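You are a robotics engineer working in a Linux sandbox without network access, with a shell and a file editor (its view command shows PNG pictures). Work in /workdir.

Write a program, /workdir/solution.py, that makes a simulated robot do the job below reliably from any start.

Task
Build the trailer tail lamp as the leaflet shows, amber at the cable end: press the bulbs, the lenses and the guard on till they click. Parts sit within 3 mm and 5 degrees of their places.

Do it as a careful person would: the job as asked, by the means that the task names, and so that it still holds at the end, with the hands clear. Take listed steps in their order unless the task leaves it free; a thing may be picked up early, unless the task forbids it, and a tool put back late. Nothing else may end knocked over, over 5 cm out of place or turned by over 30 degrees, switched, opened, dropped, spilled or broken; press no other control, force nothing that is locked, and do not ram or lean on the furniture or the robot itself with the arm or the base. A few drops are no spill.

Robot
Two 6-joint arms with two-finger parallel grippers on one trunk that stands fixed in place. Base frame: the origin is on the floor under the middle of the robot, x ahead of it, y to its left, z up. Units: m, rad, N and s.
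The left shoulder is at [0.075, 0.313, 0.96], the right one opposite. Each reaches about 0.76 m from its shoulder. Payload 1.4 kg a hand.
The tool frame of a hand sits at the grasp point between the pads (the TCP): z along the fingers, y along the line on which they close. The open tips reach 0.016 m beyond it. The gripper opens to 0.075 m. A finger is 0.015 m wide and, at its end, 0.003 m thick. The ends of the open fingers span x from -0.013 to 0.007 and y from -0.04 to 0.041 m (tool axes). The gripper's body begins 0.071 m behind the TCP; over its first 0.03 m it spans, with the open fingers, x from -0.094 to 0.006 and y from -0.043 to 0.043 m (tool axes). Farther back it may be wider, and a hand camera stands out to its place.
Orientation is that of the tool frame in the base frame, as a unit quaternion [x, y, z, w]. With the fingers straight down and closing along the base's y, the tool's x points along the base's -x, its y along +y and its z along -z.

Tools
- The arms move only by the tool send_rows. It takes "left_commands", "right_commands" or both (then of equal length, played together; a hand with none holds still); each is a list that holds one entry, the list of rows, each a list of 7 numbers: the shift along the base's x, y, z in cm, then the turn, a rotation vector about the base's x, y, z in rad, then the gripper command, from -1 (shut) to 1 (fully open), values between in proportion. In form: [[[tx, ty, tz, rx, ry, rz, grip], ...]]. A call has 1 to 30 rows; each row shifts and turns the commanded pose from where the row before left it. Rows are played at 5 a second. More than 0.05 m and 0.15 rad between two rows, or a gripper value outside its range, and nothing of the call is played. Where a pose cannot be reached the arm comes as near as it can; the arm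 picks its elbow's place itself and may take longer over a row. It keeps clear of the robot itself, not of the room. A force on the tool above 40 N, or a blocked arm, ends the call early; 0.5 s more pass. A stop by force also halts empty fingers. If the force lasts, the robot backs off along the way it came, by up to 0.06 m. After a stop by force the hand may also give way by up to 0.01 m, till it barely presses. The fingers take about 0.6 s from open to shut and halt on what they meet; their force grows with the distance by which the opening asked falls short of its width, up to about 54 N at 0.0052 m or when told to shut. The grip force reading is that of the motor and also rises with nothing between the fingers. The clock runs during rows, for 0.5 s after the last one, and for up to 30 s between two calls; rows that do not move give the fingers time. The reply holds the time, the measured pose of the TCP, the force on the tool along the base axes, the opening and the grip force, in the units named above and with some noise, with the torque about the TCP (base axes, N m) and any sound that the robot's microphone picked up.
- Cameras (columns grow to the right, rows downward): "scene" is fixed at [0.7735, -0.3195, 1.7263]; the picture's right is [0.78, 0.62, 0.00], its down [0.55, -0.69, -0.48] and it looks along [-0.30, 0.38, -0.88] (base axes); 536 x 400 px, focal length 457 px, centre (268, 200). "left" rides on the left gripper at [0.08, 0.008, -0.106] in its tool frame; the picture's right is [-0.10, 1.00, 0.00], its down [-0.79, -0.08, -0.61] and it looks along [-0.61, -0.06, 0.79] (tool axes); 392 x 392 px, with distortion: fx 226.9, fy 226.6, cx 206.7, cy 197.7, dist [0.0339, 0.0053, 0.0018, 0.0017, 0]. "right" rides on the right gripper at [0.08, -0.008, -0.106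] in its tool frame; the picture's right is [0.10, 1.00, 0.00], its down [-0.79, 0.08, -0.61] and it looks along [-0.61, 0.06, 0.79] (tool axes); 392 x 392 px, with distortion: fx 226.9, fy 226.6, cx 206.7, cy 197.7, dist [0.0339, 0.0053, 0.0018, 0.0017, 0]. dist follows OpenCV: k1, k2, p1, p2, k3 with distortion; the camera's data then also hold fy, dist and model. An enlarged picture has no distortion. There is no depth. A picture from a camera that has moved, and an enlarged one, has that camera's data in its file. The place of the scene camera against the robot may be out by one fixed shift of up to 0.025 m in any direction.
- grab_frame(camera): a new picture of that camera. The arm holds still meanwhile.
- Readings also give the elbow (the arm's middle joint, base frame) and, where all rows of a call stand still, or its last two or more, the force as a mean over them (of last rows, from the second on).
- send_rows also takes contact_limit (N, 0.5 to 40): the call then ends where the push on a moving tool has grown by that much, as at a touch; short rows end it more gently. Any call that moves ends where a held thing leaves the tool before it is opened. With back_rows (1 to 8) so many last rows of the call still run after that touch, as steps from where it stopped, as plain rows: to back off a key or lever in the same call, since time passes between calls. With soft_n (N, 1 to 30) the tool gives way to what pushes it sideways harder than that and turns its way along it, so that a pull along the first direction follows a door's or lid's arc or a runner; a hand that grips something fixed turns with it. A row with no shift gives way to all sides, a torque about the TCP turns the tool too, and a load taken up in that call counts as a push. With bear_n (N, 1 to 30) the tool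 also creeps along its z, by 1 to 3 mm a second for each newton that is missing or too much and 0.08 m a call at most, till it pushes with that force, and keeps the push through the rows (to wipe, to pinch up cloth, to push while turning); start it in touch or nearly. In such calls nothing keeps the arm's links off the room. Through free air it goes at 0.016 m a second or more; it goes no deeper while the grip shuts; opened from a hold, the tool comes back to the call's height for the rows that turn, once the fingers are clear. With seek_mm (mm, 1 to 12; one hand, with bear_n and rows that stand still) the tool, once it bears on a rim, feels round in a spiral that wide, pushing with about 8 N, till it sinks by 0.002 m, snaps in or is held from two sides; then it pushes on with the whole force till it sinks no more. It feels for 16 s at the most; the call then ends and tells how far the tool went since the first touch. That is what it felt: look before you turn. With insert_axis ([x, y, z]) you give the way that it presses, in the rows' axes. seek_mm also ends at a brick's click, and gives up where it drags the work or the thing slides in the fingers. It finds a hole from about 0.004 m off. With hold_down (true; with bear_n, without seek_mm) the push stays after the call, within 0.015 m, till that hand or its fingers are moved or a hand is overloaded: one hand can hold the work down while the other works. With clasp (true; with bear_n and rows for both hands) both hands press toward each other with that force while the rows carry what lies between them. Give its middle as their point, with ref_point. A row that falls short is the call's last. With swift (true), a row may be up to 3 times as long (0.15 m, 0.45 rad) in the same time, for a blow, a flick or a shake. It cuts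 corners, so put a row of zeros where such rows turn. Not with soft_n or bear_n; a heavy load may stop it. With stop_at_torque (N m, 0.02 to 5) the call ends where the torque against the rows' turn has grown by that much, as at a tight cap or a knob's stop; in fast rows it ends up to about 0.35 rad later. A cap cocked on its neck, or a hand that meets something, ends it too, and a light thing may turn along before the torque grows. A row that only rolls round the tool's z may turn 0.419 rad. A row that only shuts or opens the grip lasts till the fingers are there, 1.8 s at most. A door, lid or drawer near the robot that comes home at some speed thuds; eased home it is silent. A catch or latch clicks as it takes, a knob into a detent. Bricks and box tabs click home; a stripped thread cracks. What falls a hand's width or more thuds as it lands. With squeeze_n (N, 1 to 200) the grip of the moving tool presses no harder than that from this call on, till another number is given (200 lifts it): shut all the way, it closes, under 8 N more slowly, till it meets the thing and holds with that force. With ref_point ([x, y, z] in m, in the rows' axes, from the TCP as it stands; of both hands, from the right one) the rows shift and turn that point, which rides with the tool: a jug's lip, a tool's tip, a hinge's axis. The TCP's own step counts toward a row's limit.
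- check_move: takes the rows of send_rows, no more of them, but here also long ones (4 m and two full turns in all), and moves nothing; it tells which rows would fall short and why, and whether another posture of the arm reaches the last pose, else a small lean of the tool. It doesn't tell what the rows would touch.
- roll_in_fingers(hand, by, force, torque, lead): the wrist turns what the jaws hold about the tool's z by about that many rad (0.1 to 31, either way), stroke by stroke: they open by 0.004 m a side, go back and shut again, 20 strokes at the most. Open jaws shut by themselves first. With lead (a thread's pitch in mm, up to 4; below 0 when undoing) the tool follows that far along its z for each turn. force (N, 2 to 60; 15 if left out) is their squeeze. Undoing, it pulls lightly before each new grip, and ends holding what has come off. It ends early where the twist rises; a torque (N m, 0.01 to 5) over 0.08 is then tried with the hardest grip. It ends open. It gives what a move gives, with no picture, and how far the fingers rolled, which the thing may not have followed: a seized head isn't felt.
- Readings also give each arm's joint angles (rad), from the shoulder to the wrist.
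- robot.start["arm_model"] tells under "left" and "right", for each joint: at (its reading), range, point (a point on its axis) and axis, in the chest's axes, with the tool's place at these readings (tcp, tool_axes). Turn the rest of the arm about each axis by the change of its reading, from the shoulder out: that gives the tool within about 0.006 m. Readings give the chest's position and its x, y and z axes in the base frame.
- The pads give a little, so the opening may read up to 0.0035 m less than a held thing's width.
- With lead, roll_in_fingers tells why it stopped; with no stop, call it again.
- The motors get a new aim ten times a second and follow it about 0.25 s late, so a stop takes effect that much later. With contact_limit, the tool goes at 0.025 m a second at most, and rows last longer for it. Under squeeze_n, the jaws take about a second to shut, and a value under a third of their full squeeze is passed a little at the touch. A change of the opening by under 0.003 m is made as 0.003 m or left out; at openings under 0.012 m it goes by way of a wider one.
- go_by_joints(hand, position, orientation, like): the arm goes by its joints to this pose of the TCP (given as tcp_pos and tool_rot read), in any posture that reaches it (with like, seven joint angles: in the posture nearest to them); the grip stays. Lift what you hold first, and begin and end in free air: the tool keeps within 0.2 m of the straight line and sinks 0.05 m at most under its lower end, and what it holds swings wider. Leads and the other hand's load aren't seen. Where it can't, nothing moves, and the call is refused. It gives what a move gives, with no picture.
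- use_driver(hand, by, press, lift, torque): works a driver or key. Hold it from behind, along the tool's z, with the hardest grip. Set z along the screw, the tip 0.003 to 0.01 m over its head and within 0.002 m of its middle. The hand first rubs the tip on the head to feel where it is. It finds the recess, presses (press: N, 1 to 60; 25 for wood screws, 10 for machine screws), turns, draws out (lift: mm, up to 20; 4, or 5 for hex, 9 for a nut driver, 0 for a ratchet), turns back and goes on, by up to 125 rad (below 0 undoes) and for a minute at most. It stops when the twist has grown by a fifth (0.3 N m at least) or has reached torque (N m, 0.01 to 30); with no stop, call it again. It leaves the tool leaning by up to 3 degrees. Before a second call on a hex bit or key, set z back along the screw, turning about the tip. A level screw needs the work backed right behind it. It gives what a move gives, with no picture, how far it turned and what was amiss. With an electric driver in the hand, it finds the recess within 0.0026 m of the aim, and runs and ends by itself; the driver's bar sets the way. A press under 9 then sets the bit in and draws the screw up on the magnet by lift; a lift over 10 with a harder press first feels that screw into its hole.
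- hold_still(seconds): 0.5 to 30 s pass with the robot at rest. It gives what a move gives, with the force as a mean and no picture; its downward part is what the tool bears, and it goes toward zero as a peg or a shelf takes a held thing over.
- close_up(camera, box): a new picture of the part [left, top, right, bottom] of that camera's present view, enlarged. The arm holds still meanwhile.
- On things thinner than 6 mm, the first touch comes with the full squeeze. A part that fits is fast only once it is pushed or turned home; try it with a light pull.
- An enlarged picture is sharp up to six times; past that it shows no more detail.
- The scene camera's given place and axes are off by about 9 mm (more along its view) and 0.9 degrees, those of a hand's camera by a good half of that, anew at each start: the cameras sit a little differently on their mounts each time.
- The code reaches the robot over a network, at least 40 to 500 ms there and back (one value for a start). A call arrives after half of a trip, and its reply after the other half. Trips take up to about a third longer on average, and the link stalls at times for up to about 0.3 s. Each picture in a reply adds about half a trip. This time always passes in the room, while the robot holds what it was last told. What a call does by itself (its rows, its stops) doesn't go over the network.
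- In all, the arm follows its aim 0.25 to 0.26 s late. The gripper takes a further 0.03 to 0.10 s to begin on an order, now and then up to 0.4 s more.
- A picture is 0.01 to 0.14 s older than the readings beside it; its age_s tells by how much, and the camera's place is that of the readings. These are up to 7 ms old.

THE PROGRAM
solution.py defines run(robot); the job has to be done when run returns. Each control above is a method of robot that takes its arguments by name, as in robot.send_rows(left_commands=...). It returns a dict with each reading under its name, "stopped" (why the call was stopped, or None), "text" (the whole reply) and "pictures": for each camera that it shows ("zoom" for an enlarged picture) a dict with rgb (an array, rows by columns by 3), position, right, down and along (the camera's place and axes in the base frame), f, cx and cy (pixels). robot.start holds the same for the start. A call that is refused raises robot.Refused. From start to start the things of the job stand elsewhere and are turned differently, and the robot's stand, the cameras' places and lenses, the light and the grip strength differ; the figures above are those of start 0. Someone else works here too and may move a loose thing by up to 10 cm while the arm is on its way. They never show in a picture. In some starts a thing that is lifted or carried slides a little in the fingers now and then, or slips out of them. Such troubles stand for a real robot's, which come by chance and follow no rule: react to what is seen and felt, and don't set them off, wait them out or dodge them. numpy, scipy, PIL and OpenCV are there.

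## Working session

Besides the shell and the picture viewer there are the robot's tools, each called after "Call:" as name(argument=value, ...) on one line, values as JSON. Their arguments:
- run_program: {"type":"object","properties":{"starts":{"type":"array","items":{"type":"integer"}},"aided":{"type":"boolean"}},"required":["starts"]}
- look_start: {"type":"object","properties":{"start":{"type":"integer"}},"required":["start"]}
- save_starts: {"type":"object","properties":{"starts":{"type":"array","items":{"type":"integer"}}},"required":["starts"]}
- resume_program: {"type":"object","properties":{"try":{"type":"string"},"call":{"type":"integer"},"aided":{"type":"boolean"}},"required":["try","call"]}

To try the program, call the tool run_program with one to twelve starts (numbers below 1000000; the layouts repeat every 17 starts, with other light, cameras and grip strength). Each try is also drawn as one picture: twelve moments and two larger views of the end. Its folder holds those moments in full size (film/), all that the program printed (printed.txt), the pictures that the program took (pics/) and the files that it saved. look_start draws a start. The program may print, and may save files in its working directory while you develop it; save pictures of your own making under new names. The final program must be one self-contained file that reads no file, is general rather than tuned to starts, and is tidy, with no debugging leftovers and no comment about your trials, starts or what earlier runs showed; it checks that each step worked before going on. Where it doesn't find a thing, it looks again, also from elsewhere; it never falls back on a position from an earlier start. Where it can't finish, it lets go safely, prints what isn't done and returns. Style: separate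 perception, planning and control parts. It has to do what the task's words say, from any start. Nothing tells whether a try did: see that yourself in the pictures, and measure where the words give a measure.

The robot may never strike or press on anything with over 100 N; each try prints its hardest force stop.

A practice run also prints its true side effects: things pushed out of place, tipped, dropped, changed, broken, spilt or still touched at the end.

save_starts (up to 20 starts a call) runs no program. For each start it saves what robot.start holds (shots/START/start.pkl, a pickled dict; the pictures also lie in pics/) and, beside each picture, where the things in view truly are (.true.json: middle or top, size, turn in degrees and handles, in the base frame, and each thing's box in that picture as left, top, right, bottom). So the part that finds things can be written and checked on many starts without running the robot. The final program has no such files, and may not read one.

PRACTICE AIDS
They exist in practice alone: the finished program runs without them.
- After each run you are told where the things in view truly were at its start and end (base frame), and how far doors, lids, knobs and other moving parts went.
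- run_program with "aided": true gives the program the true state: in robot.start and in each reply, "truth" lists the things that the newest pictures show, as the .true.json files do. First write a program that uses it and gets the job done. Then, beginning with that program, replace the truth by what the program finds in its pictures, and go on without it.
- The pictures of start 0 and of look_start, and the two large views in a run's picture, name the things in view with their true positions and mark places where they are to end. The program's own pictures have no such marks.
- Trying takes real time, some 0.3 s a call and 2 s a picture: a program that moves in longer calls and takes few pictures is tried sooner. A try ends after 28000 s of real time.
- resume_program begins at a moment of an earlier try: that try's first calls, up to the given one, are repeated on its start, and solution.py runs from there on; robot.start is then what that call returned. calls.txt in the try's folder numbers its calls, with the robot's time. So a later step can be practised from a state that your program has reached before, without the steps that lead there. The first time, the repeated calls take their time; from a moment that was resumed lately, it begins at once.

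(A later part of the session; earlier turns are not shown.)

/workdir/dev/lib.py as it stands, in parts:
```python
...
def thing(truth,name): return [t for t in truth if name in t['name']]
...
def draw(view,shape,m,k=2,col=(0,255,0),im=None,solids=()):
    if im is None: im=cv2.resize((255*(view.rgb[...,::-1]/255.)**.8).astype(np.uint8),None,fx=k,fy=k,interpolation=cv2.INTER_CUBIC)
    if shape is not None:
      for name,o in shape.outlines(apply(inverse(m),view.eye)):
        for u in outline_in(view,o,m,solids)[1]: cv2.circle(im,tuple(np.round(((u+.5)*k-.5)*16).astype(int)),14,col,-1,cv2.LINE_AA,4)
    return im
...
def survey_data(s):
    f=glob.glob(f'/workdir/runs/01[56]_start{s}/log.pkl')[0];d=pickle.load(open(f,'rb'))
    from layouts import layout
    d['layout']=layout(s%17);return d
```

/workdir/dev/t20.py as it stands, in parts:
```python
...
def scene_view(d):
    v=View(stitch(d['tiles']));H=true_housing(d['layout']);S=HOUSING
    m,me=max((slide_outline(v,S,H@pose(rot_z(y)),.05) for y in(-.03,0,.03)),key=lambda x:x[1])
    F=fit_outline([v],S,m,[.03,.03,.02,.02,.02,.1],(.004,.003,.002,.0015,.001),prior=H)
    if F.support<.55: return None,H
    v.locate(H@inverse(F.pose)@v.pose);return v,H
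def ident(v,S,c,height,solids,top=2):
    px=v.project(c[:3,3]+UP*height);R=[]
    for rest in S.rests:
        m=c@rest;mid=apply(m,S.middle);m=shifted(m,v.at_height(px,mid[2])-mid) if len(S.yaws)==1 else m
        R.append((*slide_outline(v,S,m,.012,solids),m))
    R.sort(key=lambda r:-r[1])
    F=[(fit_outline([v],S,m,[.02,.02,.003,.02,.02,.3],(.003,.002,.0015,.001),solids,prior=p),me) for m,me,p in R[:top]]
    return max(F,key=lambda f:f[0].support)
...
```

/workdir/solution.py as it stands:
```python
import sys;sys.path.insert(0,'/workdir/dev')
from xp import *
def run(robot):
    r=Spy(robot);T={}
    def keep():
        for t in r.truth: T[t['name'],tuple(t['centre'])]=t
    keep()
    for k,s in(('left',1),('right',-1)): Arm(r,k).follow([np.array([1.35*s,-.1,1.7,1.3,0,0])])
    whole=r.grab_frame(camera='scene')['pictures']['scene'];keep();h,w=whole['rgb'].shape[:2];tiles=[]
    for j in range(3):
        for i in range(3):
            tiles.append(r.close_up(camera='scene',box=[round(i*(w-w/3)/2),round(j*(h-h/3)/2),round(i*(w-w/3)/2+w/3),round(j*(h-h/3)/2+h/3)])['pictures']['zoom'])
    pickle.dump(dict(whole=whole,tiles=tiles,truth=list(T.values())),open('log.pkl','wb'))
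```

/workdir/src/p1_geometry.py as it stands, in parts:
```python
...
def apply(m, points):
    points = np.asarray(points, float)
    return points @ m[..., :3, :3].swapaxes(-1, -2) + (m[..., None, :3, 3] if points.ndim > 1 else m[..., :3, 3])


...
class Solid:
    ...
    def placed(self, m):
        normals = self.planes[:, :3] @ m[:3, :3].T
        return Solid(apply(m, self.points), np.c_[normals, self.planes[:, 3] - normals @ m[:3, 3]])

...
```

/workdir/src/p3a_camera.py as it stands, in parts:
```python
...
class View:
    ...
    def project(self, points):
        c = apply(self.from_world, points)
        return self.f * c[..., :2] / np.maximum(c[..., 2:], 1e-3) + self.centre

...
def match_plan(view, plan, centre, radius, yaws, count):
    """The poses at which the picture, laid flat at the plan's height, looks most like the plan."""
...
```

```bash
cd /workdir; cat src/p3c_parts.py src/p5a_arm.py; cat dev/lib.py dev/t20.py
```

```text
def lying(height, tilt, count):
    """The poses of a round part on its side, with its origin at this height."""
    return tuple(pose(rot_z(circle(count)) @ rot_y(-tilt), UP * height))


class Reflector(Shape):
    """Its origin is in the middle of its foot."""
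    name, middle, size = "reflector", (0, 0, 0.011), 0.026
    RADIUS, HEIGHT = 0.023, 0.022
    solids = [Solid.round([(RADIUS, 0), (RADIUS, HEIGHT)])]
    plans = [Plan.spot(RADIUS, 0.016, METAL)]
    falls = (pose(rot_y(np.pi), UP * HEIGHT), *lying(RADIUS, np.pi / 2, 24))

    def outlines(self, eye):
        hole, rim, foot = ring(0.0114, 0.001, 24), ring(self.RADIUS, self.HEIGHT, 48), ring(self.RADIUS, 0, 32)
        if eye[2] < 0:
            return [("colour", np.r_[foot, hole, facing(rim, eye)])]
        if eye[2] < self.HEIGHT + 0.003:
            return [("colour", np.r_[facing(foot, eye), facing(rim, eye)])]
        through = hole[:, :3] + (eye - hole[:, :3]) * self.HEIGHT / eye[2]
        return [("colour", np.r_[rim, ring(0.0211, self.HEIGHT, 48), facing(foot, eye),
                                 hole[np.hypot(*through.T[:2]) < 0.02]])]


class Lens(Shape):
    """Its origin is in the middle of its foot."""
    name, middle, size = "lens", (0, 0, 0.023), 0.036
    RADIUS, HEIGHT = 0.028, 0.046
    PROFILE = [(0.028, 0), (0.028, 0.0296), (0.0269, 0.0344), (0.0238, 0.0402), (0.0179, 0.046)]
    solids = [Solid.round(PROFILE)]
    plans = [Plan.spot(0.03, 0.024, colour) for colour in (ORANGE, PAPER)]
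    falls = (pose(rot_y(np.pi), UP * HEIGHT), *lying(RADIUS, np.pi / 2, 24))

    def outlines(self, eye):
        end = ring(*self.PROFILE[-1], 32) if eye[2] > self.HEIGHT else facing(ring(*self.PROFILE[0], 32), eye)
        return [("colour", np.r_[silhouette(self.PROFILE, eye, 0.002), end])]


class Bulb(Shape):
    """Its origin is in the middle of its globe; z runs from the cap to the crown."""
    name, middle, size = "bulb", (0, 0, 0), 0.029
    RADIUS, FOOT, NECK = 0.012, -0.028, -0.0108
    CAP = [(0.0035, FOOT), (0.00725, -0.0249), (0.00725, NECK)]
    GLOBE = [(0.00725, NECK), (0.0114, -0.0032), (0.012, 0.001), (0.0112, 0.0063), (0.008, 0.0103), (0.004, 0.012)]
    solids = [Solid.round(CAP), Solid.round(GLOBE)]
    plans = [Plan.spot(RADIUS, 0.016, colour) for colour in (ORANGE, PAPER)]
    rests = (pose(at=UP * (Block.HOLE_FLOOR - FOOT)), *lying(RADIUS, np.radians(79), 24))

    def outlines(self, eye):
        globe, cap = silhouette(self.GLOBE, eye, 0.001), silhouette(self.CAP, eye, 0.0008)
        cap = np.r_[cap[cap[:, 2] < self.NECK - 0.001], facing(ring(*self.CAP[-1], 32), eye, 0.3)]
        return [("colour", np.r_[unhidden(globe[globe[:, 2] > self.NECK + 0.001], self.solids[:1], eye),
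                                 unhidden(cap, self.solids[1:], eye)])]


class Guard(Shape):
    """Its origin is on the bench under its middle; x runs along it."""
    name, middle, size = "guard", (0, 0, 0.057), 0.16
    HEIGHT, END = 0.062, 0.146
    yaws, least_support = circle(120)[:60], 0.5
    solids = ([Solid.box((x - 0.0025, x + 0.0025), (-0.022, 0.022), (0, 0.062)) for x in (-0.146, 0.146)]
              + [Solid.box((-0.146, 0.146), (s * 0.019, s * 0.022), (0.052, 0.062)) for s in (-1, 1)]
              + [Solid.box((x - 0.003, x + 0.003), (-0.019, 0.019), (0.052, 0.062)) for x in (-0.068, 0, 0.068)])
    plans = [Plan((0.16, 0.036), HEIGHT - 0.003, 0.0025,
                  [((-0.146, 0.146), (y - 0.002, y + 0.002), METAL) for y in (-0.0205, 0.0205)]
                  + [((x - 0.003, x + 0.003), (-0.022, 0.022), METAL) for x in (-0.146, -0.068, 0, 0.068, 0.146)])]

    def outlines(self, eye):
        top = self.HEIGHT - 0.0003
        edges = [line((-0.143, y, top), (0.143, y, top), 36) for y in (-0.022, -0.019, 0.019, 0.022)]
        edges += [line((x + dx, -0.019, top), (x + dx, 0.019, top), 8) for x in (-0.068, 0, 0.068) for dx in (-0.003, 0.003)]
        for x in (-self.END, self.END):
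            near = x + 0.0025 * np.sign(eye[0] - x)
            edges += [line((x + dx, -0.022, top), (x + dx, 0.022, top), 8) for dx in (-0.0025, 0.0025)]
            edges += [line((near, y, 0), (near, y, 0.052), 6) for y in (-0.022, 0.022)]
            edges.append(line((near, -0.022, 0), (near, 0.022, 0), 6))
        return [("colour", unhidden(np.concatenate(edges), self.solids, eye))]


HOUSING, BLOCK, LEAFLET = Housing(), Block(), Leaflet()
REFLECTOR, LENS, BULB, GUARD = Reflector(), Lens(), Bulb(), Guard()


# ======================================================================================================
# Control, 1: one arm
# ======================================================================================================

FULL_OPENING = 0.075


class Setback(Exception):
    """A step did not work; it may be tried again."""


class Arm:
    """Moves one arm to true poses, closing the loop on its readings, and takes its pictures."""

    def __init__(self, robot, side):
        self.robot, self.side = robot, side
        self.play, self.q, self.grip, self.sounds = np.zeros(6), None, 1.0, ""
        self.read(robot.start)
        self.command = forward(side, self.q)
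        self.model = ArmModel(side, inverse(self.command) @ given_pose(robot.start["pictures"][side]))

    def read(self, reply):
        """Takes in a reply's readings; the joint angles are refined by the finer reading of the TCP."""
        azimuth, shoulder, _, elbow, pitch, yaw, roll = reply[self.side + "_joint angles"]
        mirror = -1 if self.side == "left" else 1
        q = np.array([mirror * azimuth, shoulder, elbow, pitch, -mirror * (np.pi / 2 - yaw), mirror * roll])
        points, axes, tcp = skeleton(self.side, q)
        jacobian = np.r_[np.cross(axes, tcp[:3, 3] - points).T / 0.0001, axes.T / 0.0008, np.eye(6) / 0.0007]
        turn = Rotation.from_quat(reply[self.side + "_tool_rot"]).as_matrix() @ tcp[:3, :3].T
        error = np.r_[(reply[self.side + "_tcp_pos"] - tcp[:3, 3]) / 0.0001, rot_log(turn) / 0.0008, np.zeros(6)]
        q += np.linalg.lstsq(jacobian, error, rcond=None)[0]
        if self.q is not None:
            self.take_up_play(q - self.q)
        self.q = q
        self.width = reply[self.side + "_width"]
        self.force = np.array(reply.get(self.side + "_mean force", reply[self.side + "_contact_force"]))
        self.sounds += " ".join(row for row in reply["text"].splitlines() if "click" in row or "thud" in row)

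    def take_up_play(self, change):
        self.play = np.clip(self.play - change, -BACKLASH, BACKLASH)

    @property
    def tcp(self):
        return self.model.tcp(self.q + self.play)

    def send(self, poses, **options):
        """Plays commanded poses (in the frame of the readings), one row each. False if it was stopped."""
        rows, last = [], self.command
        for m in poses:
            shift, turn = m[:3, 3] - last[:3, 3], rot_log(m[:3, :3] @ last[:3, :3].T)
            parts = int(max(np.linalg.norm(shift) / 0.045, np.linalg.norm(turn) / 0.14)) + 1
            for k in range(parts):
                row = [float(v) for v in (*shift * 100 / parts, *turn / parts, self.grip)]
                rows.append((row, blend(last, m, (k + 1) / parts)))
            last = m
        for first in range(0, len(rows), 30):
            batch = rows[first:first + 30]
            reply = self.robot.send_rows(**{self.side + "_commands": [[row for row, _ in batch]]}, **options)
            self.read(reply)
            if reply["stopped"] or "out of reach" in reply["text"]:
                self.command = forward(self.side, self.q)
                return False
            self.command = batch[-1][1]
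        return True

    def follow(self, waypoints, speed=1.0):
        """Goes through joint waypoints, easing in and out."""
        corners = np.array([self.q, *waypoints])
        lengths = np.r_[0, np.cumsum(np.abs(np.diff(corners, axis=0) * (1.6, 1.4, 1.2, 1, 1, 0.8)).max(1) + 1e-6)]
        count = int(lengths[-1] / (0.1 * speed)) + 2
        t = np.arange(1, count + 1) / count
        marks = lengths[-1] * (0.5 * t + 0.25 * (1 - np.cos(np.pi * t)))
        path = np.array([np.interp(marks, lengths, joint) for joint in corners.T]).T
        if not self.send([forward(self.side, q) for q in path]):
            raise Setback(f"the {self.side} arm was stopped on its way")

    def jaws(self, width, squeeze=200):
        self.grip = float(np.clip(2 * width / FULL_OPENING - 1, -1, 1))
        self.send([self.command], squeeze_n=squeeze)

    def view(self, centre=None, radius=None):
        """A picture from the hand's camera; an enlarged one if a centre and a radius (m) are given."""
        blinds = [s.placed(inverse(self.model.mount)) for s in hand_solids(self.width, 0.002)]
        if centre is None:
            picture = self.robot.grab_frame(camera=self.side)["pictures"][self.side]
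        else:
            whole = View(self.robot.start["pictures"][self.side], self.model, self.q + self.play)
            box = zoom_box(whole, centre, radius)
            picture = self.robot.close_up(camera=self.side, box=box)["pictures"]["zoom"]
        q = self.q
        return View(picture, self.model, q + self.play, blinds)


def zoom_box(whole, centre, radius):
    """The part of a whole picture that holds a ball about centre."""
    half = np.clip(radius * whole.scale(centre), whole.size[1] / 12, whole.size[1] / 2) * whole.size / whole.size[1]
    middle = np.clip(whole.project(centre), half, whole.size - half)
    return [int(round(v)) for v in (*middle - half, *middle + half)]

import glob,pickle,sys,os,time
for _f in sorted(glob.glob('/workdir/src/p*.py')): exec(compile(open(_f).read(),_f,'exec'))
np.set_printoptions(precision=4,suppress=True,linewidth=170)
def thing(truth,name): return [t for t in truth if name in t['name']]
def true_housing(truth):
    h=thing(truth,'housing')[0];return on_bench(*h['centre'][:2],np.radians(h['yaw']))@pose(at=[.02,0,0])
def draw(view,shape,m,k=2,col=(0,255,0),im=None,solids=()):
    if im is None: im=cv2.resize((255*(view.rgb[...,::-1]/255.)**.8).astype(np.uint8),None,fx=k,fy=k,interpolation=cv2.INTER_CUBIC)
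    if shape is not None:
      for name,o in shape.outlines(apply(inverse(m),view.eye)):
        for u in outline_in(view,o,m,solids)[1]: cv2.circle(im,tuple(np.round(((u+.5)*k-.5)*16).astype(int)),14,col,-1,cv2.LINE_AA,4)
    return im
sys.path.insert(0,'/workdir')
from mont import mont
def load(run): return pickle.load(open(f'/workdir/runs/{run}/log.pkl','rb'))
def view_of(e):
    if e['cam']=='scene': return View(e['pic'])
    M=ArmModel(e['cam'],e['mount']);M.adopt(e['x'])
    return View(e['pic'],M,e['q'],[s.placed(inverse(M.mount)) for s in hand_solids(e['width'],.002)])
def nearest(truth,name,p): return min(thing(truth,name),key=lambda t:np.linalg.norm(np.array(t['centre'])-p))
def lying(c,az,tilt=np.radians(79)):
    "globe centre pose for a bulb with middle c whose cap points to az"
    R=rot_z(az)@rot_y(-tilt);return pose(R,np.array(c)+R[:,2]*.008)
def top_view(v,m,xs,ys,z,k=2000,gam=.7):
    X,Y=np.meshgrid(np.arange(*xs,1/k),np.arange(*ys,1/k));px=v.project(apply(m,np.stack([X,Y,z+0*X],-1))).astype(np.float32)
    im=cv2.remap(v.rgb[...,::-1].copy(),px[...,0],px[...,1],cv2.INTER_CUBIC);im=(255*(im/255.)**gam).astype(np.uint8)
    for x in np.arange(np.ceil(xs[0]*50),xs[1]*50)/50:
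        for y in np.arange(np.ceil(ys[0]*50),ys[1]*50)/50: cv2.circle(im,(int((x-xs[0])*k),int((y-ys[0])*k)),1,(0,255,0) if abs(x)>1e-6 and abs(y)>1e-6 else (0,0,255),-1)
    return im
def survey_data(s):
    f=glob.glob(f'/workdir/runs/01[56]_start{s}/log.pkl')[0];d=pickle.load(open(f,'rb'))
    from layouts import layout
    d['layout']=layout(s%17);return d
from lib import *
def scene_view(d):
    v=View(stitch(d['tiles']));H=true_housing(d['layout']);S=HOUSING
    m,me=max((slide_outline(v,S,H@pose(rot_z(y)),.05) for y in(-.03,0,.03)),key=lambda x:x[1])
    F=fit_outline([v],S,m,[.03,.03,.02,.02,.02,.1],(.004,.003,.002,.0015,.001),prior=H)
    if F.support<.55: return None,H
    v.locate(H@inverse(F.pose)@v.pose);return v,H
def ident(v,S,c,height,solids,top=2):
    px=v.project(c[:3,3]+UP*height);R=[]
    for rest in S.rests:
        m=c@rest;mid=apply(m,S.middle);m=shifted(m,v.at_height(px,mid[2])-mid) if len(S.yaws)==1 else m
        R.append((*slide_outline(v,S,m,.012,solids),m))
    R.sort(key=lambda r:-r[1])
    F=[(fit_outline([v],S,m,[.02,.02,.003,.02,.02,.3],(.003,.002,.0015,.001),solids,prior=p),me) for m,me,p in R[:top]]
    return max(F,key=lambda f:f[0].support)
if __name__=='__main__':
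  name=sys.argv[1];S=globals()[name.upper()]
  for s in range(17,34):
    d=survey_data(s);v,H=scene_view(d)
    if v is None: continue
    t=time.time();o=[];solids=[x.placed(H) for x in HOUSING.solids]
    for P in S.plans:
        for k,c in enumerate(match_plan(v,P,H[:3,3],.6 if S in(REFLECTOR,LENS,LEAFLET) else .35,S.yaws,int(sys.argv[2]))):
            F,me=ident(v,S,c,P.height,solids);T=thing(d['layout'],name);mid=apply(F.pose,{'bulb':(0,0,-.008),'guard':(0,0,.031)}.get(name,S.middle))
            e=min([(np.linalg.norm(mid-x['centre']),x['name'][0]) for x in T]) if T else (9,'')
            if S in(BLOCK,LEAFLET): o.append('%d:%.2f/%.2f%s'%(k,F.support,me,np.round(untwist(inverse(H)@F.pose)[[0,1,5]],2) if F.support>.4 else ''))
            elif e[0]<.012 or F.support>.45: o.append(('[%s%d:%.2f/%.2f e%.0f]'%(e[1],k,F.support,me,e[0]*1000)) if e[0]<.012 else 'x%d:%.2f/%.2f n%d'%(k,F.support,me,F.count))
    print(s,*o,'%.1fs'%(time.time()-t))
```

```bash
cd /workdir; sed -i 's/plans = \[Plan.spot(RADIUS, 0.016, colour) for colour in (ORANGE, PAPER)\]/plans = [Plan.spot(0.012, 0.016, colour) for colour in (ORANGE, PAPER)]/' src/p3c_parts.py; cd dev; export OMP_NUM_THREADS=1; (python3 t20.py reflector 20 > /tmp/r.txt 2>&1 &) ; python3 t20.py lens 10; sleep 5; cat /tmp/r.txt; cat xp.py; cat ../runs/014_start8/solution.py
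```

```text
17 [a0:0.83/0.92 e4] [r1:0.77/0.91 e3] [r2:0.88/0.93 e2] [w0:0.78/0.80 e1] x5:0.51/0.26 n67 0.7s
18 [a0:0.82/0.87 e3] [r1:0.86/0.90 e6] [r2:0.81/0.90 e3] [w0:0.66/0.52 e5] 0.6s
19 [a0:0.86/0.89 e3] [r1:0.87/0.92 e4] [r2:0.82/0.93 e6] [w0:0.79/0.79 e6] 0.7s
20 [a0:0.83/0.90 e2] [r1:0.79/0.88 e5] [r2:0.85/0.89 e4] [w0:0.85/0.81 e5] 0.5s
22 [a0:0.81/0.90 e3] [r1:0.84/0.90 e4] [r2:0.84/0.90 e5] x4:0.52/0.35 n68 [w0:0.77/0.82 e4] 0.6s
23 [r0:0.85/0.93 e5] [a1:0.79/0.93 e4] [r2:0.81/0.91 e6] [w0:0.69/0.79 e5] 0.5s
25 [r0:0.82/0.73 e9] [r1:0.72/0.71 e6] [a2:0.92/0.93 e9] [a3:0.92/0.91 e8] [w0:0.84/0.78 e5] 0.5s
26 [r0:0.98/0.89 e8] [r1:0.98/0.70 e5] [w0:0.63/0.49 e6] x6:0.48/0.13 n63 0.5s
27 [r0:0.90/0.91 e2] [a1:0.86/0.93 e3] [r2:0.79/0.93 e6] [w0:0.88/0.84 e2] 0.5s
28 [r0:0.85/0.93 e7] [a1:0.87/0.92 e3] [r2:0.79/0.91 e7] [w0:0.79/0.82 e4] 0.6s
29 [a0:0.78/0.92 e3] [r1:0.89/0.94 e3] [r2:0.76/0.92 e5] [w3:0.79/0.79 e2] 0.5s
30 [r0:0.83/0.92 e2] [a1:0.83/0.92 e2] [r2:0.82/0.92 e3] [w0:0.78/0.76 e4] 0.4s
31 [r0:0.78/0.91 e3] [r1:0.77/0.90 e3] [a2:0.85/0.89 e2] [w0:0.81/0.79 e4] 0.5s
32 [r0:0.88/0.92 e11] [r1:0.76/0.89 e6] [a2:0.87/0.89 e6] [w3:0.76/0.81 e9] 0.6s
33 [r0:0.85/0.95 e2] [a1:0.86/0.88 e2] [r2:0.87/0.93 e7] x5:0.47/0.17 n61 x6:0.47/0.29 n62 [w0:0.83/0.81 e3] 0.6s
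17 [r0:0.67/0.77 e5] [r1:0.70/0.78 e4] [r3:0.58/0.66 e3] [r14:0.50/0.55 e3] 0.6s
18 [r0:0.70/0.74 e3] [r2:0.73/0.73 e2] [r4:0.78/0.74 e2] [r5:0.73/0.71 e2] x11:0.63/0.53 n19 0.5s
19 [r0:0.69/0.82 e3] [r1:0.67/0.78 e4] [r3:0.77/0.81 e4] [r4:0.64/0.77 e4] x9:0.46/0.20 n52 x16:0.55/0.36 n11 0.5s
20 [r0:0.71/0.79 e5] [r1:0.70/0.70 e4] [r3:0.68/0.73 e2] x7:0.56/0.61 n42 x10:0.48/0.57 n13 x14:0.59/0.24 n71 x15:0.56/0.54 n22 x19:0.57/0.18 n64 0.4s
22 [r0:0.67/0.83 e3] [r1:0.68/0.79 e3] [r3:0.70/0.83 e4] [r4:0.66/0.80 e5] 0.5s
23 [r0:0.71/0.81 e3] [r1:0.80/0.83 e4] [r3:0.78/0.79 e4] 0.4s
25 [r0:0.76/0.75 e3] [r1:0.81/0.72 e2] [r3:0.81/0.75 e2] x10:0.45/0.46 n15 0.4s
26 [r0:0.77/0.75 e4] [r1:0.68/0.76 e3] [r2:0.67/0.73 e3] 0.4s
27 [r0:0.62/0.78 e5] [r1:0.64/0.84 e6] [r2:0.66/0.71 e4] [r14:0.46/0.59 e4] 0.4s
28 [r0:0.61/0.78 e5] x16:0.45/0.69 n37 0.3s
29 [r0:0.69/0.81 e5] [r1:0.60/0.77 e4] [r2:0.63/0.79 e4] [r3:0.75/0.76 e2] 0.4s
30 [r3:0.86/0.74 e2] x7:0.51/0.42 n27 [r8:0.36/0.79 e3] [r10:0.46/0.81 e4] 0.3s
31 [r0:0.68/0.80 e3] [r1:0.67/0.77 e3] [r2:0.72/0.76 e2] [r3:0.78/0.77 e3] 0.4s
32 [r0:0.61/0.78 e7] [r1:0.66/0.82 e7] [r2:0.49/0.69 e6] [r3:0.62/0.83 e4] 0.5s
33 [r0:0.67/0.82 e4] [r1:0.70/0.79 e4] [r3:0.63/0.83 e4] [r4:0.62/0.76 e3] 0.5s
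from lib import *
class Spy:
    """wraps robot: keeps truth, last picture and text"""
    def __init__(s,r): s.r=r;s.start=r.start;s.Refused=r.Refused;s.truth=r.start.get('truth');s.n=0;s.last=None
    def __getattr__(s,name):
        f=getattr(s.r,name)
        def call(**kw):
            r=f(**kw);s.n+=1
            if 'truth' in r: s.truth=r['truth']
            if r.get('pictures'): s.pic=list(r['pictures'].values())[0]
            s.last=r
            odd=[l[:200] for l in r['text'].splitlines() if not l.startswith(('left_','right_','chest','time_s','truth','right joints allow','left joints allow')) and l.strip()]
            if odd and name not in('grab_frame','close_up'): print('      TEXT',s.n,odd[:5],[k for k in r if not k.startswith(('left_','right_','chest')) and k not in('time_s','text','stopped','pictures','truth')])
            return r
        return call
def mm(v): return np.round(np.asarray(v)*1000,1)
class Lab:
    def __init__(s,robot):
        s.r=Spy(robot);s.arms={k:Arm(s.r,k) for k in SIDES};s.log=[];s.H=true_housing(s.r.truth);s.lag={k:np.zeros(6) for k in SIDES};s.t0=list(s.r.truth)
        s.scene=View(robot.start['pictures']['scene'])
    def snap(s,a,tag,c=None,rad=None):
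        v=a.view(c,rad);s.log.append(dict(cam=a.side,tag=tag,pic=s.r.pic,q=v.q,width=a.width,x=a.model.x.copy(),mount=a.model.given_mount,truth=s.r.truth,H=s.H,call=s.r.n));return v
    def peek(s,tag,c,rad=.07):
        s.r.close_up(camera='scene',box=zoom_box(s.scene,np.array(c),rad));s.log.append(dict(cam='scene',tag=tag,pic=s.r.pic,truth=s.r.truth,call=s.r.n))
    def save(s): pickle.dump(s.log,open('log.pkl','wb'))
    def near(s,name,p):
        L=thing(s.r.truth,name)
        return min(L,key=lambda t:np.linalg.norm(np.array(t['centre'])-p)) if L else None
    def out(s,a,p): return heading(np.array(p)-ARM_FOOT[a.side])
    def go(s,a,m,speed=1.):
        q=a.model.joints(m);assert joint_room(q)>0,(q,m);a.follow([q],speed)
    def line(s,a,m,step=.01,**kw):
        t=a.tcp;n=int(np.linalg.norm(t[:3,3]-m[:3,3])/step)+1
        return a.send([forward(a.side,a.model.joints(blend(t,m,(k+1)/n))+s.lag[a.side]) for k in range(n)],**kw)
    def arrive(s,a,m,rise=.018,tol=.0005,tries=6,way=UP,relax=0):
        q0=a.model.joints(m);o=[]
        for it in range(tries):
            B=forward(a.side,q0+s.lag[a.side]);a.send([shifted(B,way*h) for h in (rise,*np.linspace(rise,0,6))])
            e=a.tcp[:3,3]-m[:3,3];o.append(str(mm(e)))
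            if np.hypot(*e[:2])<tol and abs(e[2])<3*tol: break
            s.lag[a.side]=s.lag[a.side]-(a.q+a.play-q0)*(1 if it==0 else .6)
        print('   arrive',*o)
        if relax: a.send([shifted(a.command,UP*relax)]);print('   relaxed',mm(a.tcp[:3,3]-m[:3,3]))
    def sight(s,a,tag='cal',first=False):
        v=s.snap(a,tag);S=Housing();H=s.H
        m=max((slide_outline(v,S,H@pose(rot_z(y)),.03) for y in ((0,.04,-.04,.08,-.08) if len(a.model.sightings)<2 else (0,))),key=lambda x:x[1])[0]
        F=fit_outline([v],S,m,[.02]*3+[.08]*3,(.004,.003,.002,.001,.001));tcp=a.tcp[:3,3]
        print('   sight %.2f %d'%(F.support,F.count),mm(apply(F.pose@inverse(H),tcp)-tcp),end='')
        if F.support>.5: a.model.learn(v.q,H,v.from_world@F.pose,F.covariance)
    def calibrate(s,a,n=10):
        rng=np.random.default_rng(0);k=0
        s.go(a,shifted(a.tcp,UP*max(0,.97-a.tcp[2,3])))
        while k<n:
            P=apply(s.H,[rng.uniform(-.1,.1),0,.03]);R=hand_rot(s.out(a,P)+rng.uniform(-1.3,1.3),rng.uniform(-.3,.7))
            cam=pose(R)@a.model.mount;d=rng.uniform(.2,.26);ray=cam[:3,:3]@unit(np.array([0,-.3,1]))
            m=pose(R,P-ray*d-cam[:3,3]);q=a.model.joints(m)
            if joint_room(q)<.1 or m[2,3]<.86 or (m@a.model.mount)[2,3]<.87 or (m@a.model.mount)[0,3]<.2 or m[0,3]>.52: continue
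            a.follow([q]);s.sight(a);k+=1
        print('\n',mm(a.model.x))
    def show(s,a,note):
        r=s.r.last;print(note,'tcp',mm(a.tcp[:3,3]),'w',mm(a.width),'F',a.force,'g',r.get(a.side+'_grip_force'),'stop',r.get('stopped'))
    def words(s): print('      TEXT',[l for l in s.r.last['text'].splitlines() if not l.startswith(('left_','right_','chest','time_s','truth'))][:6])
import sys;sys.path.insert(0,'/workdir/dev')
from xp import *
def up(L,a,z=.9):
    while z>a.tcp[2,3] and joint_room(a.model.joints(shifted(a.tcp,UP*(z-a.tcp[2,3]))))<.03: z-=.01
    if z>a.tcp[2,3]: L.go(a,shifted(a.tcp,UP*(z-a.tcp[2,3])))
def rel(L,name,p,note):
    t=L.near(name,p);h=thing(L.r.truth,'housing');H=true_housing(L.r.truth) if h else L.H
    print('  ',note,t and (mm(apply(inverse(H),t['centre'])),t['tilt']),'housing moved',mm(untwist(inverse(L.H0)@H))[[0,1,5]])
def grab(L,a,m,B,S,width,squeeze,tag):
    up(L,a);L.go(a,shifted(m,UP*.06));a.jaws(width)
    v=L.snap(a,tag+'_pre',B[:3,3],.2 if isinstance(S,Guard) else .05);m0,me=slide_outline(v,S,B,.012);F=fit_outline([v],S,m0,[.005]*3+[.005,.005,.05 if isinstance(S,Guard) else .001],(.003,.002,.001,.0007),prior=B)
    print('   pre',me,F.support,mm(F.pose[:3,3]-B[:3,3]));m=shifted(m,F.pose[:3,3]-B[:3,3]);B=shifted(B,F.pose[:3,3]-B[:3,3])
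    L.line(a,shifted(m,UP*.02));L.arrive(a,m,tol=.001,tries=3,relax=.004);L.snap(a,tag+'_at',B[:3,3],.04);a.jaws(0,squeeze);L.show(a,'closed')
    G=inverse(m)@B
    L.line(a,shifted(m,UP*.03),.005);L.line(a,shifted(m,UP*.07));return held(L,a,G,S,tag)
def held(L,a,G,S,tag):
    v=L.snap(a,tag+'_held',(a.tcp@G)[:3,3],.2 if isinstance(S,Guard) else .04)
    F=fit_outline([v],S,slide_outline(v,S,a.tcp@G,.008)[0],[.003]*3+[.05,.05,.05 if isinstance(S,Guard) else .001],(.003,.002,.001,.0007),prior=a.tcp@G);G2=inverse(a.tcp)@F.pose
    print('   held',F.support,mm(untwist(inverse(G)@G2)),'sd',mm(np.sqrt(np.diag(F.covariance))));return G2
def resight(L,a,tag):
    v=L.snap(a,tag);held_solids=[]
    F=fit_outline([v],Housing(),L.H,[.004]*3+[.02]*3,(.004,.003,.002,.001,.001));print('   housing',F.support,mm(untwist(inverse(L.H)@F.pose)));return F.pose
def down(L,a,m,n,tag,name,seat,limit=24):
    for k in range(n):
        a.send([shifted(a.command,-UP*.003)]);print('     down',mm(a.tcp[:3,3]-m[:3,3]),a.force,mm(a.width))
        if a.force[2]>limit: break
    L.snap(a,tag+'_down',seat,.05);rel(L,name,seat,'down');L.peek(tag+'_s',seat)
def poke(L,a,P,R,tag,name):
    up(L,a,.88);a.jaws(0);m=pose(R,P-R@[0,0,.016]);L.go(a,shifted(m,UP*.04));L.arrive(a,shifted(m,UP*.008),tol=.001,tries=3)
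    for k in range(14):
        a.send([shifted(a.command,-UP*.005)]);print('     poke',mm(a.tcp[:3,3]-m[:3,3]),a.force)
        if a.force[2]>33 or 'heard' in L.r.last: break
    L.snap(a,tag+'_poke');L.peek(tag+'_s',P);L.line(a,shifted(m,UP*.06),.008);L.snap(a,tag+'_afterz',P,.06);rel(L,name,P,'poked')
def put(L,a,G,S,seatH,R,hover,n,tag,name,limit,opening):
    seat=apply(L.H,seatH);m=pose(R,seat-R@G[:3,3]);up(L,a,.9);L.go(a,shifted(m,UP*.09));L.line(a,shifted(m,UP*.04))
    H=resight(L,a,tag+'_hover');G=held(L,a,G,S,tag+'h');seat=apply(H,seatH);R=turn_between(R@G[:3,2],H[:3,2])@R
    if isinstance(S,Guard):
        d=heading((R@G[:3,:3])[:,0])-heading(H[:3,0]);d=(d+np.pi/2)%np.pi-np.pi/2;R=rot_z(-d)@R
    m=pose(R,seat-R@G[:3,3])
    L.arrive(a,shifted(m,UP*hover));L.snap(a,tag+'_hoverz',seat,.05);rel(L,name,seat,'hover');L.peek(tag+'_s',seat)
    down(L,a,m,n,tag,name,seat,limit)
    a.send([forward(a.side,a.q+L.lag[a.side])]);a.jaws(a.width+opening);L.line(a,shifted(a.tcp,UP*.06),.006);L.snap(a,tag+'_afterz',seat,.05);rel(L,name,seat,'after')
def run(robot):
  L=Lab(robot);a=L.arms['left'];L.H0=L.H
  try:
    L.arms['right'].follow([np.array([-1.2,0,1.6,1.3,0,0])]);L.calibrate(a);H=L.H
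    near=lambda n,p:min(thing(L.t0,n),key=lambda t:flat_distance(t['centre'],p))
    c=near('red lens',(.483,.053))['centre'];B=on_bench(*c[:2]);R=hand_rot(L.out(a,c),.35)
    G=grab(L,a,pose(R,B[:3,3]+UP*.026-R[:,2]*.007),B,Lens(),.075,25,'l');put(L,a,G,Lens(),[-.034,0,.022],hand_rot(0,.35),.015,9,'l','lens',6,.012)
    poke(L,a,apply(H,[-.034,0,.068]),hand_rot(0,0),'l','lens')
    t=thing(L.t0,'guard')[0];B=on_bench(*t['centre'][:2],np.radians(t['yaw']));R=hand_rot(np.radians(t['yaw']-90),0);m=pose(R,apply(B,[0,0,.057])-R@[0,0,.009])
    G=grab(L,a,m,B,Guard(),.03,40,'g');put(L,a,G,Guard(),[0,0,.02],hand_rot(heading(H[:3,0])+np.pi/2,0),.016,12,'g','guard',12,.02)
    poke(L,a,apply(H,[0,0,.082]),hand_rot(-1.3,0),'g','guard')
  finally: L.save()
```

```bash
cd /workdir/dev; export OMP_NUM_THREADS=1; (python3 t20.py bulb 12 > /tmp/r.txt 2>&1 &) ; python3 t20.py guard 4; python3 t20.py block 3; python3 t20.py leaflet 3; sleep 15; cat /tmp/r.txt
```

```text
17 [s0:0.73/0.79 e2] x1:0.46/0.52 n119 x2:0.62/0.51 n161 x3:0.46/0.35 n118 1.2s
18 [s0:0.69/0.75 e6] x1:0.53/0.49 n136 1.2s
19 [s0:0.93/0.82 e1] x1:0.64/0.53 n164 x2:0.57/0.56 n146 1.2s
20 [s0:0.70/0.83 e2] x1:0.52/0.46 n134 x2:0.52/0.51 n135 1.2s
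22 [s0:0.98/0.79 e1] x1:0.67/0.55 n169 x2:0.65/0.63 n160 x3:0.47/0.40 n119 1.2s
23 [s0:0.97/0.82 e2] x1:0.63/0.54 n162 x2:0.58/0.54 n149 [s3:0.75/0.72 e4] 1.3s
25 [s0:0.92/0.86 e3] x1:0.53/0.53 n136 [s3:0.92/0.74 e3] 1.2s
26 [s0:0.72/0.76 e4] x1:0.55/0.52 n141 1.3s
27 [s0:0.77/0.86 e2] x1:0.56/0.54 n146 x2:0.57/0.53 n147 1.3s
28 [s0:0.73/0.75 e3] x1:0.56/0.50 n144 x3:0.47/0.51 n120 1.2s
29 [s0:0.93/0.87 e2] x1:0.59/0.53 n151 x2:0.52/0.54 n135 1.2s
30 [s0:0.83/0.83 e1] x1:0.53/0.46 n136 x2:0.50/0.47 n130 1.3s
31 [s0:0.75/0.80 e2] x1:0.68/0.53 n175 x2:0.52/0.50 n134 x3:0.53/0.38 n137 1.3s
32 [s0:0.90/0.83 e5] x1:0.48/0.54 n124 [s2:0.68/0.68 e8] 1.2s
33 [s0:0.84/0.84 e3] x1:0.50/0.54 n129 x2:0.57/0.52 n146 x3:0.46/0.40 n119 1.2s
17 0:0.91/0.78[ 0.   -0.1  -3.11] 1:0.20/0.13 2:0.25/0.17 0.6s
18 0:0.41/0.19[0.32 0.03 3.1 ] 1:0.90/0.62[-0.   -0.12 -3.14] 2:0.14/0.09 0.8s
19 0:0.95/0.77[-0.01 -0.14  3.04] 1:0.37/0.17 2:0.69/0.48[ 0.05 -0.14  3.04] 0.7s
20 0:0.56/0.17[ 0.12 -0.25 -3.12] 1:0.53/0.20[ 0.08 -0.23 -3.12] 2:0.39/0.20 0.7s
22 0:0.93/0.59[ 0.   -0.12  3.14] 1:0.33/0.19 2:0.23/0.18 0.8s
23 0:0.21/0.11 1:0.25/0.16 2:0.38/0.21 0.8s
25 0:0.10/0.05 1:0.08/0.07 2:0.11/0.05 0.7s
26 0:0.30/0.14 1:0.24/0.32 2:0.25/0.08 0.8s
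27 0:0.50/0.21[ 0.15 -0.24  3.11] 1:0.62/0.43[ 0.07 -0.13  3.12] 2:0.19/0.11 0.7s
28 0:0.38/0.17 1:0.16/0.05 2:0.48/0.19[ 0.18 -0.26  3.06] 0.8s
29 0:0.17/0.13 1:0.27/0.56 2:0.87/0.63[ 0.   -0.12 -3.08] 0.8s
30 0:0.85/0.61[-0.   -0.14 -3.11] 1:0.29/0.16 2:0.20/0.18 0.7s
31 0:0.90/0.75[ 0.01 -0.12 -3.07] 1:0.64/0.29[-0.04 -0.13 -3.07] 2:0.27/0.15 0.8s
32 0:0.90/0.84[-0.04  0.13 -0.15] 1:0.08/0.06 2:0.14/0.15 0.7s
33 0:0.89/0.53[ 0.04 -0.1  -3.09] 1:0.36/0.12 2:0.21/0.13 0.7s
17 0:0.85/0.74[0.08 0.26 0.26] 1:0.54/0.22[-0.25  0.35 -0.88] 2:0.14/0.20 1.5s
18 0:0.96/0.83[ 0.07  0.26 -0.1 ] 1:0.79/0.43[ 0.08  0.26 -0.06] 2:0.38/0.21 1.3s
19 0:1.00/0.81[ 0.01  0.26 -0.02] 1:0.46/0.39[-0.01  0.26 -0.09] 2:0.31/0.33 1.1s
20 0:0.99/0.62[0.07 0.26 0.03] 1:0.19/0.24 2:0.20/0.19 1.2s
22 0:1.00/0.69[0.08 0.28 0.1 ] 1:0.47/0.42[0.06 0.28 0.03] 2:0.31/0.20 1.1s
23 0:0.99/0.76[-0.04  0.24  0.09] 1:0.79/0.40[-0.05  0.24  0.05] 2:0.60/0.28[-0.38  0.34 -0.7 ] 1.2s
25 0:0.85/0.65[-0.06  0.29  0.03] 1:0.36/0.30 2:0.42/0.26[-0.08  0.29 -0.06] 1.2s
26 0:0.97/0.65[-0.01  0.25  0.06] 1:0.39/0.20 2:0.67/0.45[-0.31  0.5   0.07] 1.3s
27 0:0.97/0.76[-0.08  0.27 -0.13] 1:0.42/0.37[-0.11  0.28 -0.2 ] 2:0.53/0.25[-0.2  -0.5  -0.02] 1.1s
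28 0:0.94/0.71[-0.06  0.27 -0.21] 1:0.69/0.38[-0.08  0.28 -0.25] 2:0.42/0.34[-0.13  0.27 -0.33] 1.1s
29 0:0.99/0.71[-0.09  0.27  0.07] 1:0.58/0.46[-0.43  0.35 -0.66] 2:0.52/0.36[-0.39  0.32 -0.66] 1.3s
30 0:0.94/0.75[-0.03  0.27 -0.07] 1:0.14/0.16 2:0.16/0.29 1.2s
31 0:0.68/0.60[ 0.08  0.24 -0.06] 1:0.53/0.19[-0.31 -0.2   2.42] 2:0.53/0.22[-0.38 -0.14  2.43] 1.3s
32 0:0.96/0.67[-0.16 -0.18  3.06] 1:0.14/0.21 2:0.41/0.39[-0.15 -0.18  2.99] 1.2s
33 0:1.00/0.74[-0.02  0.27  0.13] 1:0.39/0.39 2:0.20/0.23 1.5s
17 [a0:0.73/0.74 e4] [c1:0.91/0.49 e4] x2:0.69/0.59 n78 x3:0.59/0.50 n67 x4:0.66/0.41 n76 [c5:0.41/0.42 e2] [c6:0.93/0.59 e6] x7:0.57/0.40 n72 x8:0.45/0.37 n58 x9:0.48/0.39 n61 x10:0.56/0.39 n62 x11:0.50/0.39 n58 [c2:0.83/0.80 e5] [c3:0.91/0.83 e4] [c4:0.90/0.77 e6] x6:0.46/0.44 n57 x10:0.46/0.32 n59 x11:0.53/0.28 n63 2.6s
18 [a0:0.68/0.86 e4] x2:0.55/0.45 n68 x3:0.67/0.42 n78 x4:0.50/0.52 n64 [c5:0.35/0.39 e6] x6:0.48/0.47 n59 x7:0.53/0.43 n57 x9:0.47/0.44 n60 x10:0.50/0.37 n62 x11:0.49/0.35 n62 [c1:0.83/0.84 e3] [c2:1.00/0.83 e7] x3:0.52/0.46 n64 x6:0.50/0.39 n63 [c7:0.86/0.85 e5] x10:0.45/0.35 n56 2.5s
19 [a0:0.74/0.82 e6] [c1:0.88/0.57 e5] [c2:0.96/0.75 e4] x3:0.67/0.58 n85 x4:0.71/0.45 n87 x5:0.55/0.49 n71 [c6:1.00/0.76 e6] x7:0.63/0.48 n80 x8:0.45/0.40 n57 x9:0.62/0.43 n79 x10:0.72/0.55 n92 [c1:1.00/0.81 e6] [c2:0.97/0.75 e4] [c3:0.88/0.74 e6] x5:0.62/0.53 n80 x6:0.56/0.56 n65 2.4s
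20 [a0:0.74/0.54 e7] x1:0.66/0.37 n73 x2:0.56/0.46 n69 x4:0.60/0.39 n67 x5:0.59/0.45 n76 x6:0.60/0.45 n65 x7:0.67/0.35 n81 x9:0.59/0.43 n66 x10:0.46/0.48 n58 x11:0.54/0.27 n68 x0:0.48/0.39 n59 [c1:0.97/0.64 e3] x2:0.51/0.54 n57 x3:0.54/0.50 n61 x6:0.55/0.27 n67 x7:0.54/0.37 n67 x9:1.00/0.42 n4 x11:0.55/0.30 n65 2.4s
22 [a0:0.75/0.81 e8] x1:0.82/0.50 n101 [c2:0.50/0.49 e4] [c3:0.85/0.68 e3] x4:0.64/0.45 n67 x5:0.62/0.46 n78 x6:0.68/0.45 n86 x7:0.50/0.46 n61 x8:0.54/0.36 n70 x9:0.47/0.42 n60 x10:0.58/0.44 n73 x11:0.50/0.42 n64 [c0:0.89/0.82 e6] x1:0.49/0.42 n60 [c3:0.98/0.69 e5] [c4:0.97/0.83 e4] x5:0.60/0.57 n70 x6:0.58/0.63 n61 x8:0.50/0.28 n60 x9:0.55/0.44 n69 x10:0.52/0.44 n64 2.4s
23 x0:0.75/0.64 n85 [c1:0.46/0.42 e8] x2:0.73/0.61 n91 x3:0.54/0.50 n69 x4:0.58/0.47 n71 x5:0.60/0.48 n76 x6:0.70/0.60 n88 x7:0.52/0.44 n66 x8:0.47/0.45 n57 x9:0.65/0.49 n81 x10:0.53/0.50 n67 x11:0.46/0.44 n55 x0:0.65/0.62 n70 x1:0.46/0.46 n24 [c2:0.81/0.70 e2] [c4:0.76/0.78 e2] x7:0.51/0.40 n62 x10:0.53/0.40 n65 2.5s
25 x0:0.63/0.64 n71 x1:0.53/0.51 n66 [c3:1.00/0.78 e5] x5:0.50/0.47 n59 x8:0.47/0.28 n54 [c0:0.93/0.74 e4] [c2:1.00/0.78 e4] x6:0.49/0.58 n57 2.5s
26 x0:0.47/0.61 n51 x1:0.59/0.41 n76 x2:0.57/0.32 n68 x3:0.83/0.61 n106 [c7:0.84/0.48 e3] x9:0.53/0.33 n66 x10:0.52/0.40 n67 x0:0.47/0.56 n28 x1:0.54/0.46 n60 x2:0.46/0.44 n51 x4:0.55/0.44 n64 x5:0.47/0.32 n57 x6:0.50/0.33 n63 x11:0.49/0.30 n62 2.5s
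27 [a0:0.87/0.86 e8] [c1:0.36/0.44 e5] x2:0.65/0.54 n79 x3:0.55/0.47 n70 x4:0.62/0.45 n79 x5:0.62/0.43 n73 x6:0.51/0.45 n62 x7:0.66/0.48 n81 x9:0.76/0.55 n95 x10:0.47/0.46 n58 x11:0.46/0.40 n57 x0:0.65/0.59 n71 [c1:0.99/0.63 e6] x3:0.51/0.45 n62 [c4:0.95/0.81 e7] x6:0.47/0.56 n48 2.2s
28 [a0:0.63/0.57 e3] x1:0.71/0.63 n89 [c2:0.89/0.51 e6] x3:0.50/0.46 n64 x4:0.58/0.47 n73 x5:0.53/0.40 n62 x6:0.65/0.48 n80 x7:0.58/0.45 n74 x8:0.47/0.38 n50 x9:0.46/0.32 n59 x11:0.72/0.61 n92 [c0:0.89/0.75 e6] x1:0.49/0.42 n57 x2:0.48/0.52 n60 x6:0.49/0.33 n51 x7:0.67/0.54 n14 x9:0.75/0.79 n18 x10:0.50/0.37 n63 x11:0.53/0.80 n31 2.4s
29 [a0:0.63/0.69 e3] [c1:0.91/0.51 e6] x2:0.77/0.52 n96 [c3:0.84/0.49 e7] x4:0.66/0.58 n82 x5:0.58/0.47 n69 x6:0.46/0.45 n59 x7:0.60/0.51 n75 x9:0.48/0.46 n59 [c0:0.93/0.79 e5] [c2:0.83/0.72 e8] x6:0.50/0.56 n58 2.3s
30 [a0:0.83/0.82 e2] x1:0.71/0.50 n90 [c2:0.34/0.48 e5] x3:0.73/0.51 n92 [c4:0.36/0.38 e3] x5:0.57/0.44 n63 x6:0.69/0.54 n87 x7:0.54/0.49 n69 x8:0.67/0.51 n85 x9:0.65/0.55 n84 x10:0.50/0.36 n63 [c1:0.97/0.90 e1] [c4:0.77/0.81 e4] [c5:0.77/0.87 e4] x9:0.48/0.36 n36 2.4s
31 [a0:0.72/0.82 e2] [c1:0.69/0.42 e3] x2:0.78/0.50 n90 x3:0.73/0.57 n92 x4:0.70/0.44 n88 x5:0.63/0.40 n79 [c6:0.58/0.43 e3] x7:0.52/0.44 n58 x8:0.55/0.47 n68 x9:0.68/0.51 n87 x10:0.55/0.41 n71 x11:0.62/0.44 n79 [c0:0.76/0.61 e1] [c2:0.89/0.73 e3] [c3:0.86/0.67 e3] x4:0.51/0.46 n64 x5:0.51/0.43 n65 x6:0.52/0.41 n66 x7:0.47/0.42 n60 x8:0.52/0.47 n67 x10:0.55/0.43 n70 2.6s
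32 [a0:0.65/0.79 e3] x1:0.77/0.51 n92 x2:0.69/0.58 n87 x3:0.62/0.47 n70 x4:0.53/0.45 n57 x5:0.61/0.55 n67 x6:0.57/0.42 n74 x8:0.49/0.41 n63 [c11:0.94/0.46 e2] [c1:0.94/0.80 e2] [c2:0.92/0.74 e7] [c4:0.86/0.84 e5] x5:0.58/0.52 n67 x7:0.60/0.53 n70 x10:0.48/0.27 n59 2.4s
33 [a0:0.69/0.79 e4] [c1:0.20/0.40 e10] [c2:0.48/0.28 e7] x3:0.52/0.42 n66 x4:0.70/0.46 n89 x5:0.58/0.47 n74 [c1:0.87/0.69 e5] [c2:0.84/0.64 e5] [c3:0.94/0.66 e5] x4:0.52/0.46 n64 x5:0.62/0.57 n71 x6:0.50/0.52 n58 x7:0.50/0.60 n57 2.2s
```

```bash
cd /workdir/dev; export OMP_NUM_THREADS=1; cat ../mont.py; cat > t21.py <<'E'
from t20 import *
ims=[]
for s in map(int,sys.argv[1:]):
    d=survey_data(s);v,H=scene_view(d);S=BULB;solids=[x.placed(H) for x in HOUSING.solids]
    im=draw(v,None,None,k=2)
    for P in S.plans:
        for k,c in enumerate(match_plan(v,P,H[:3,3],.35,S.yaws,12)):
            F,me=ident(v,S,c,P.height,solids)
            if F.support>.6:
                e=min(np.linalg.norm(apply(F.pose,(0,0,-.008))-x['centre']) for x in thing(d['layout'],'bulb'))
                draw(v,S,F.pose,2,(0,255,0) if e<.012 else (0,0,255),im)
    c=(v.project(apply(H,[0,-.1 if s!=32 else .1,0]))*2).astype(int)
    x0,y0=max(c[0]-480,0),max(c[1]-330,0);ims.append(cv2.resize(im[y0:y0+660,x0:x0+960],(960,660)))
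cv2.imwrite('/tmp/o.png',np.vstack([np.hstack(ims[i:i+2]) for i in range(0,len(ims),2)]));print(v.size,v.f)
E
python3 t21.py 22 26 23 31
```

```text
import sys, cv2, numpy as np
def mont(files, out, cols=2, scale=1.0):
    ims=[cv2.imread(f) if isinstance(f,str) else f for f in files]
    ims=[cv2.resize(i,None,fx=scale,fy=scale,interpolation=cv2.INTER_CUBIC if scale>1 else cv2.INTER_AREA) for i in ims]
    h=max(i.shape[0] for i in ims); w=max(i.shape[1] for i in ims)
    rows=(len(ims)+cols-1)//cols
    M=np.zeros((rows*h,cols*w,3),np.uint8)
    for k,i in enumerate(ims):
        M[(k//cols)*h:(k//cols)*h+i.shape[0],(k%cols)*w:(k%cols)*w+i.shape[1]]=i
    cv2.imwrite(out,M)
if __name__=='__main__':
    mont(sys.argv[4:],sys.argv[1],int(sys.argv[2]),float(sys.argv[3]))
[1600 1194] 1640.3
```

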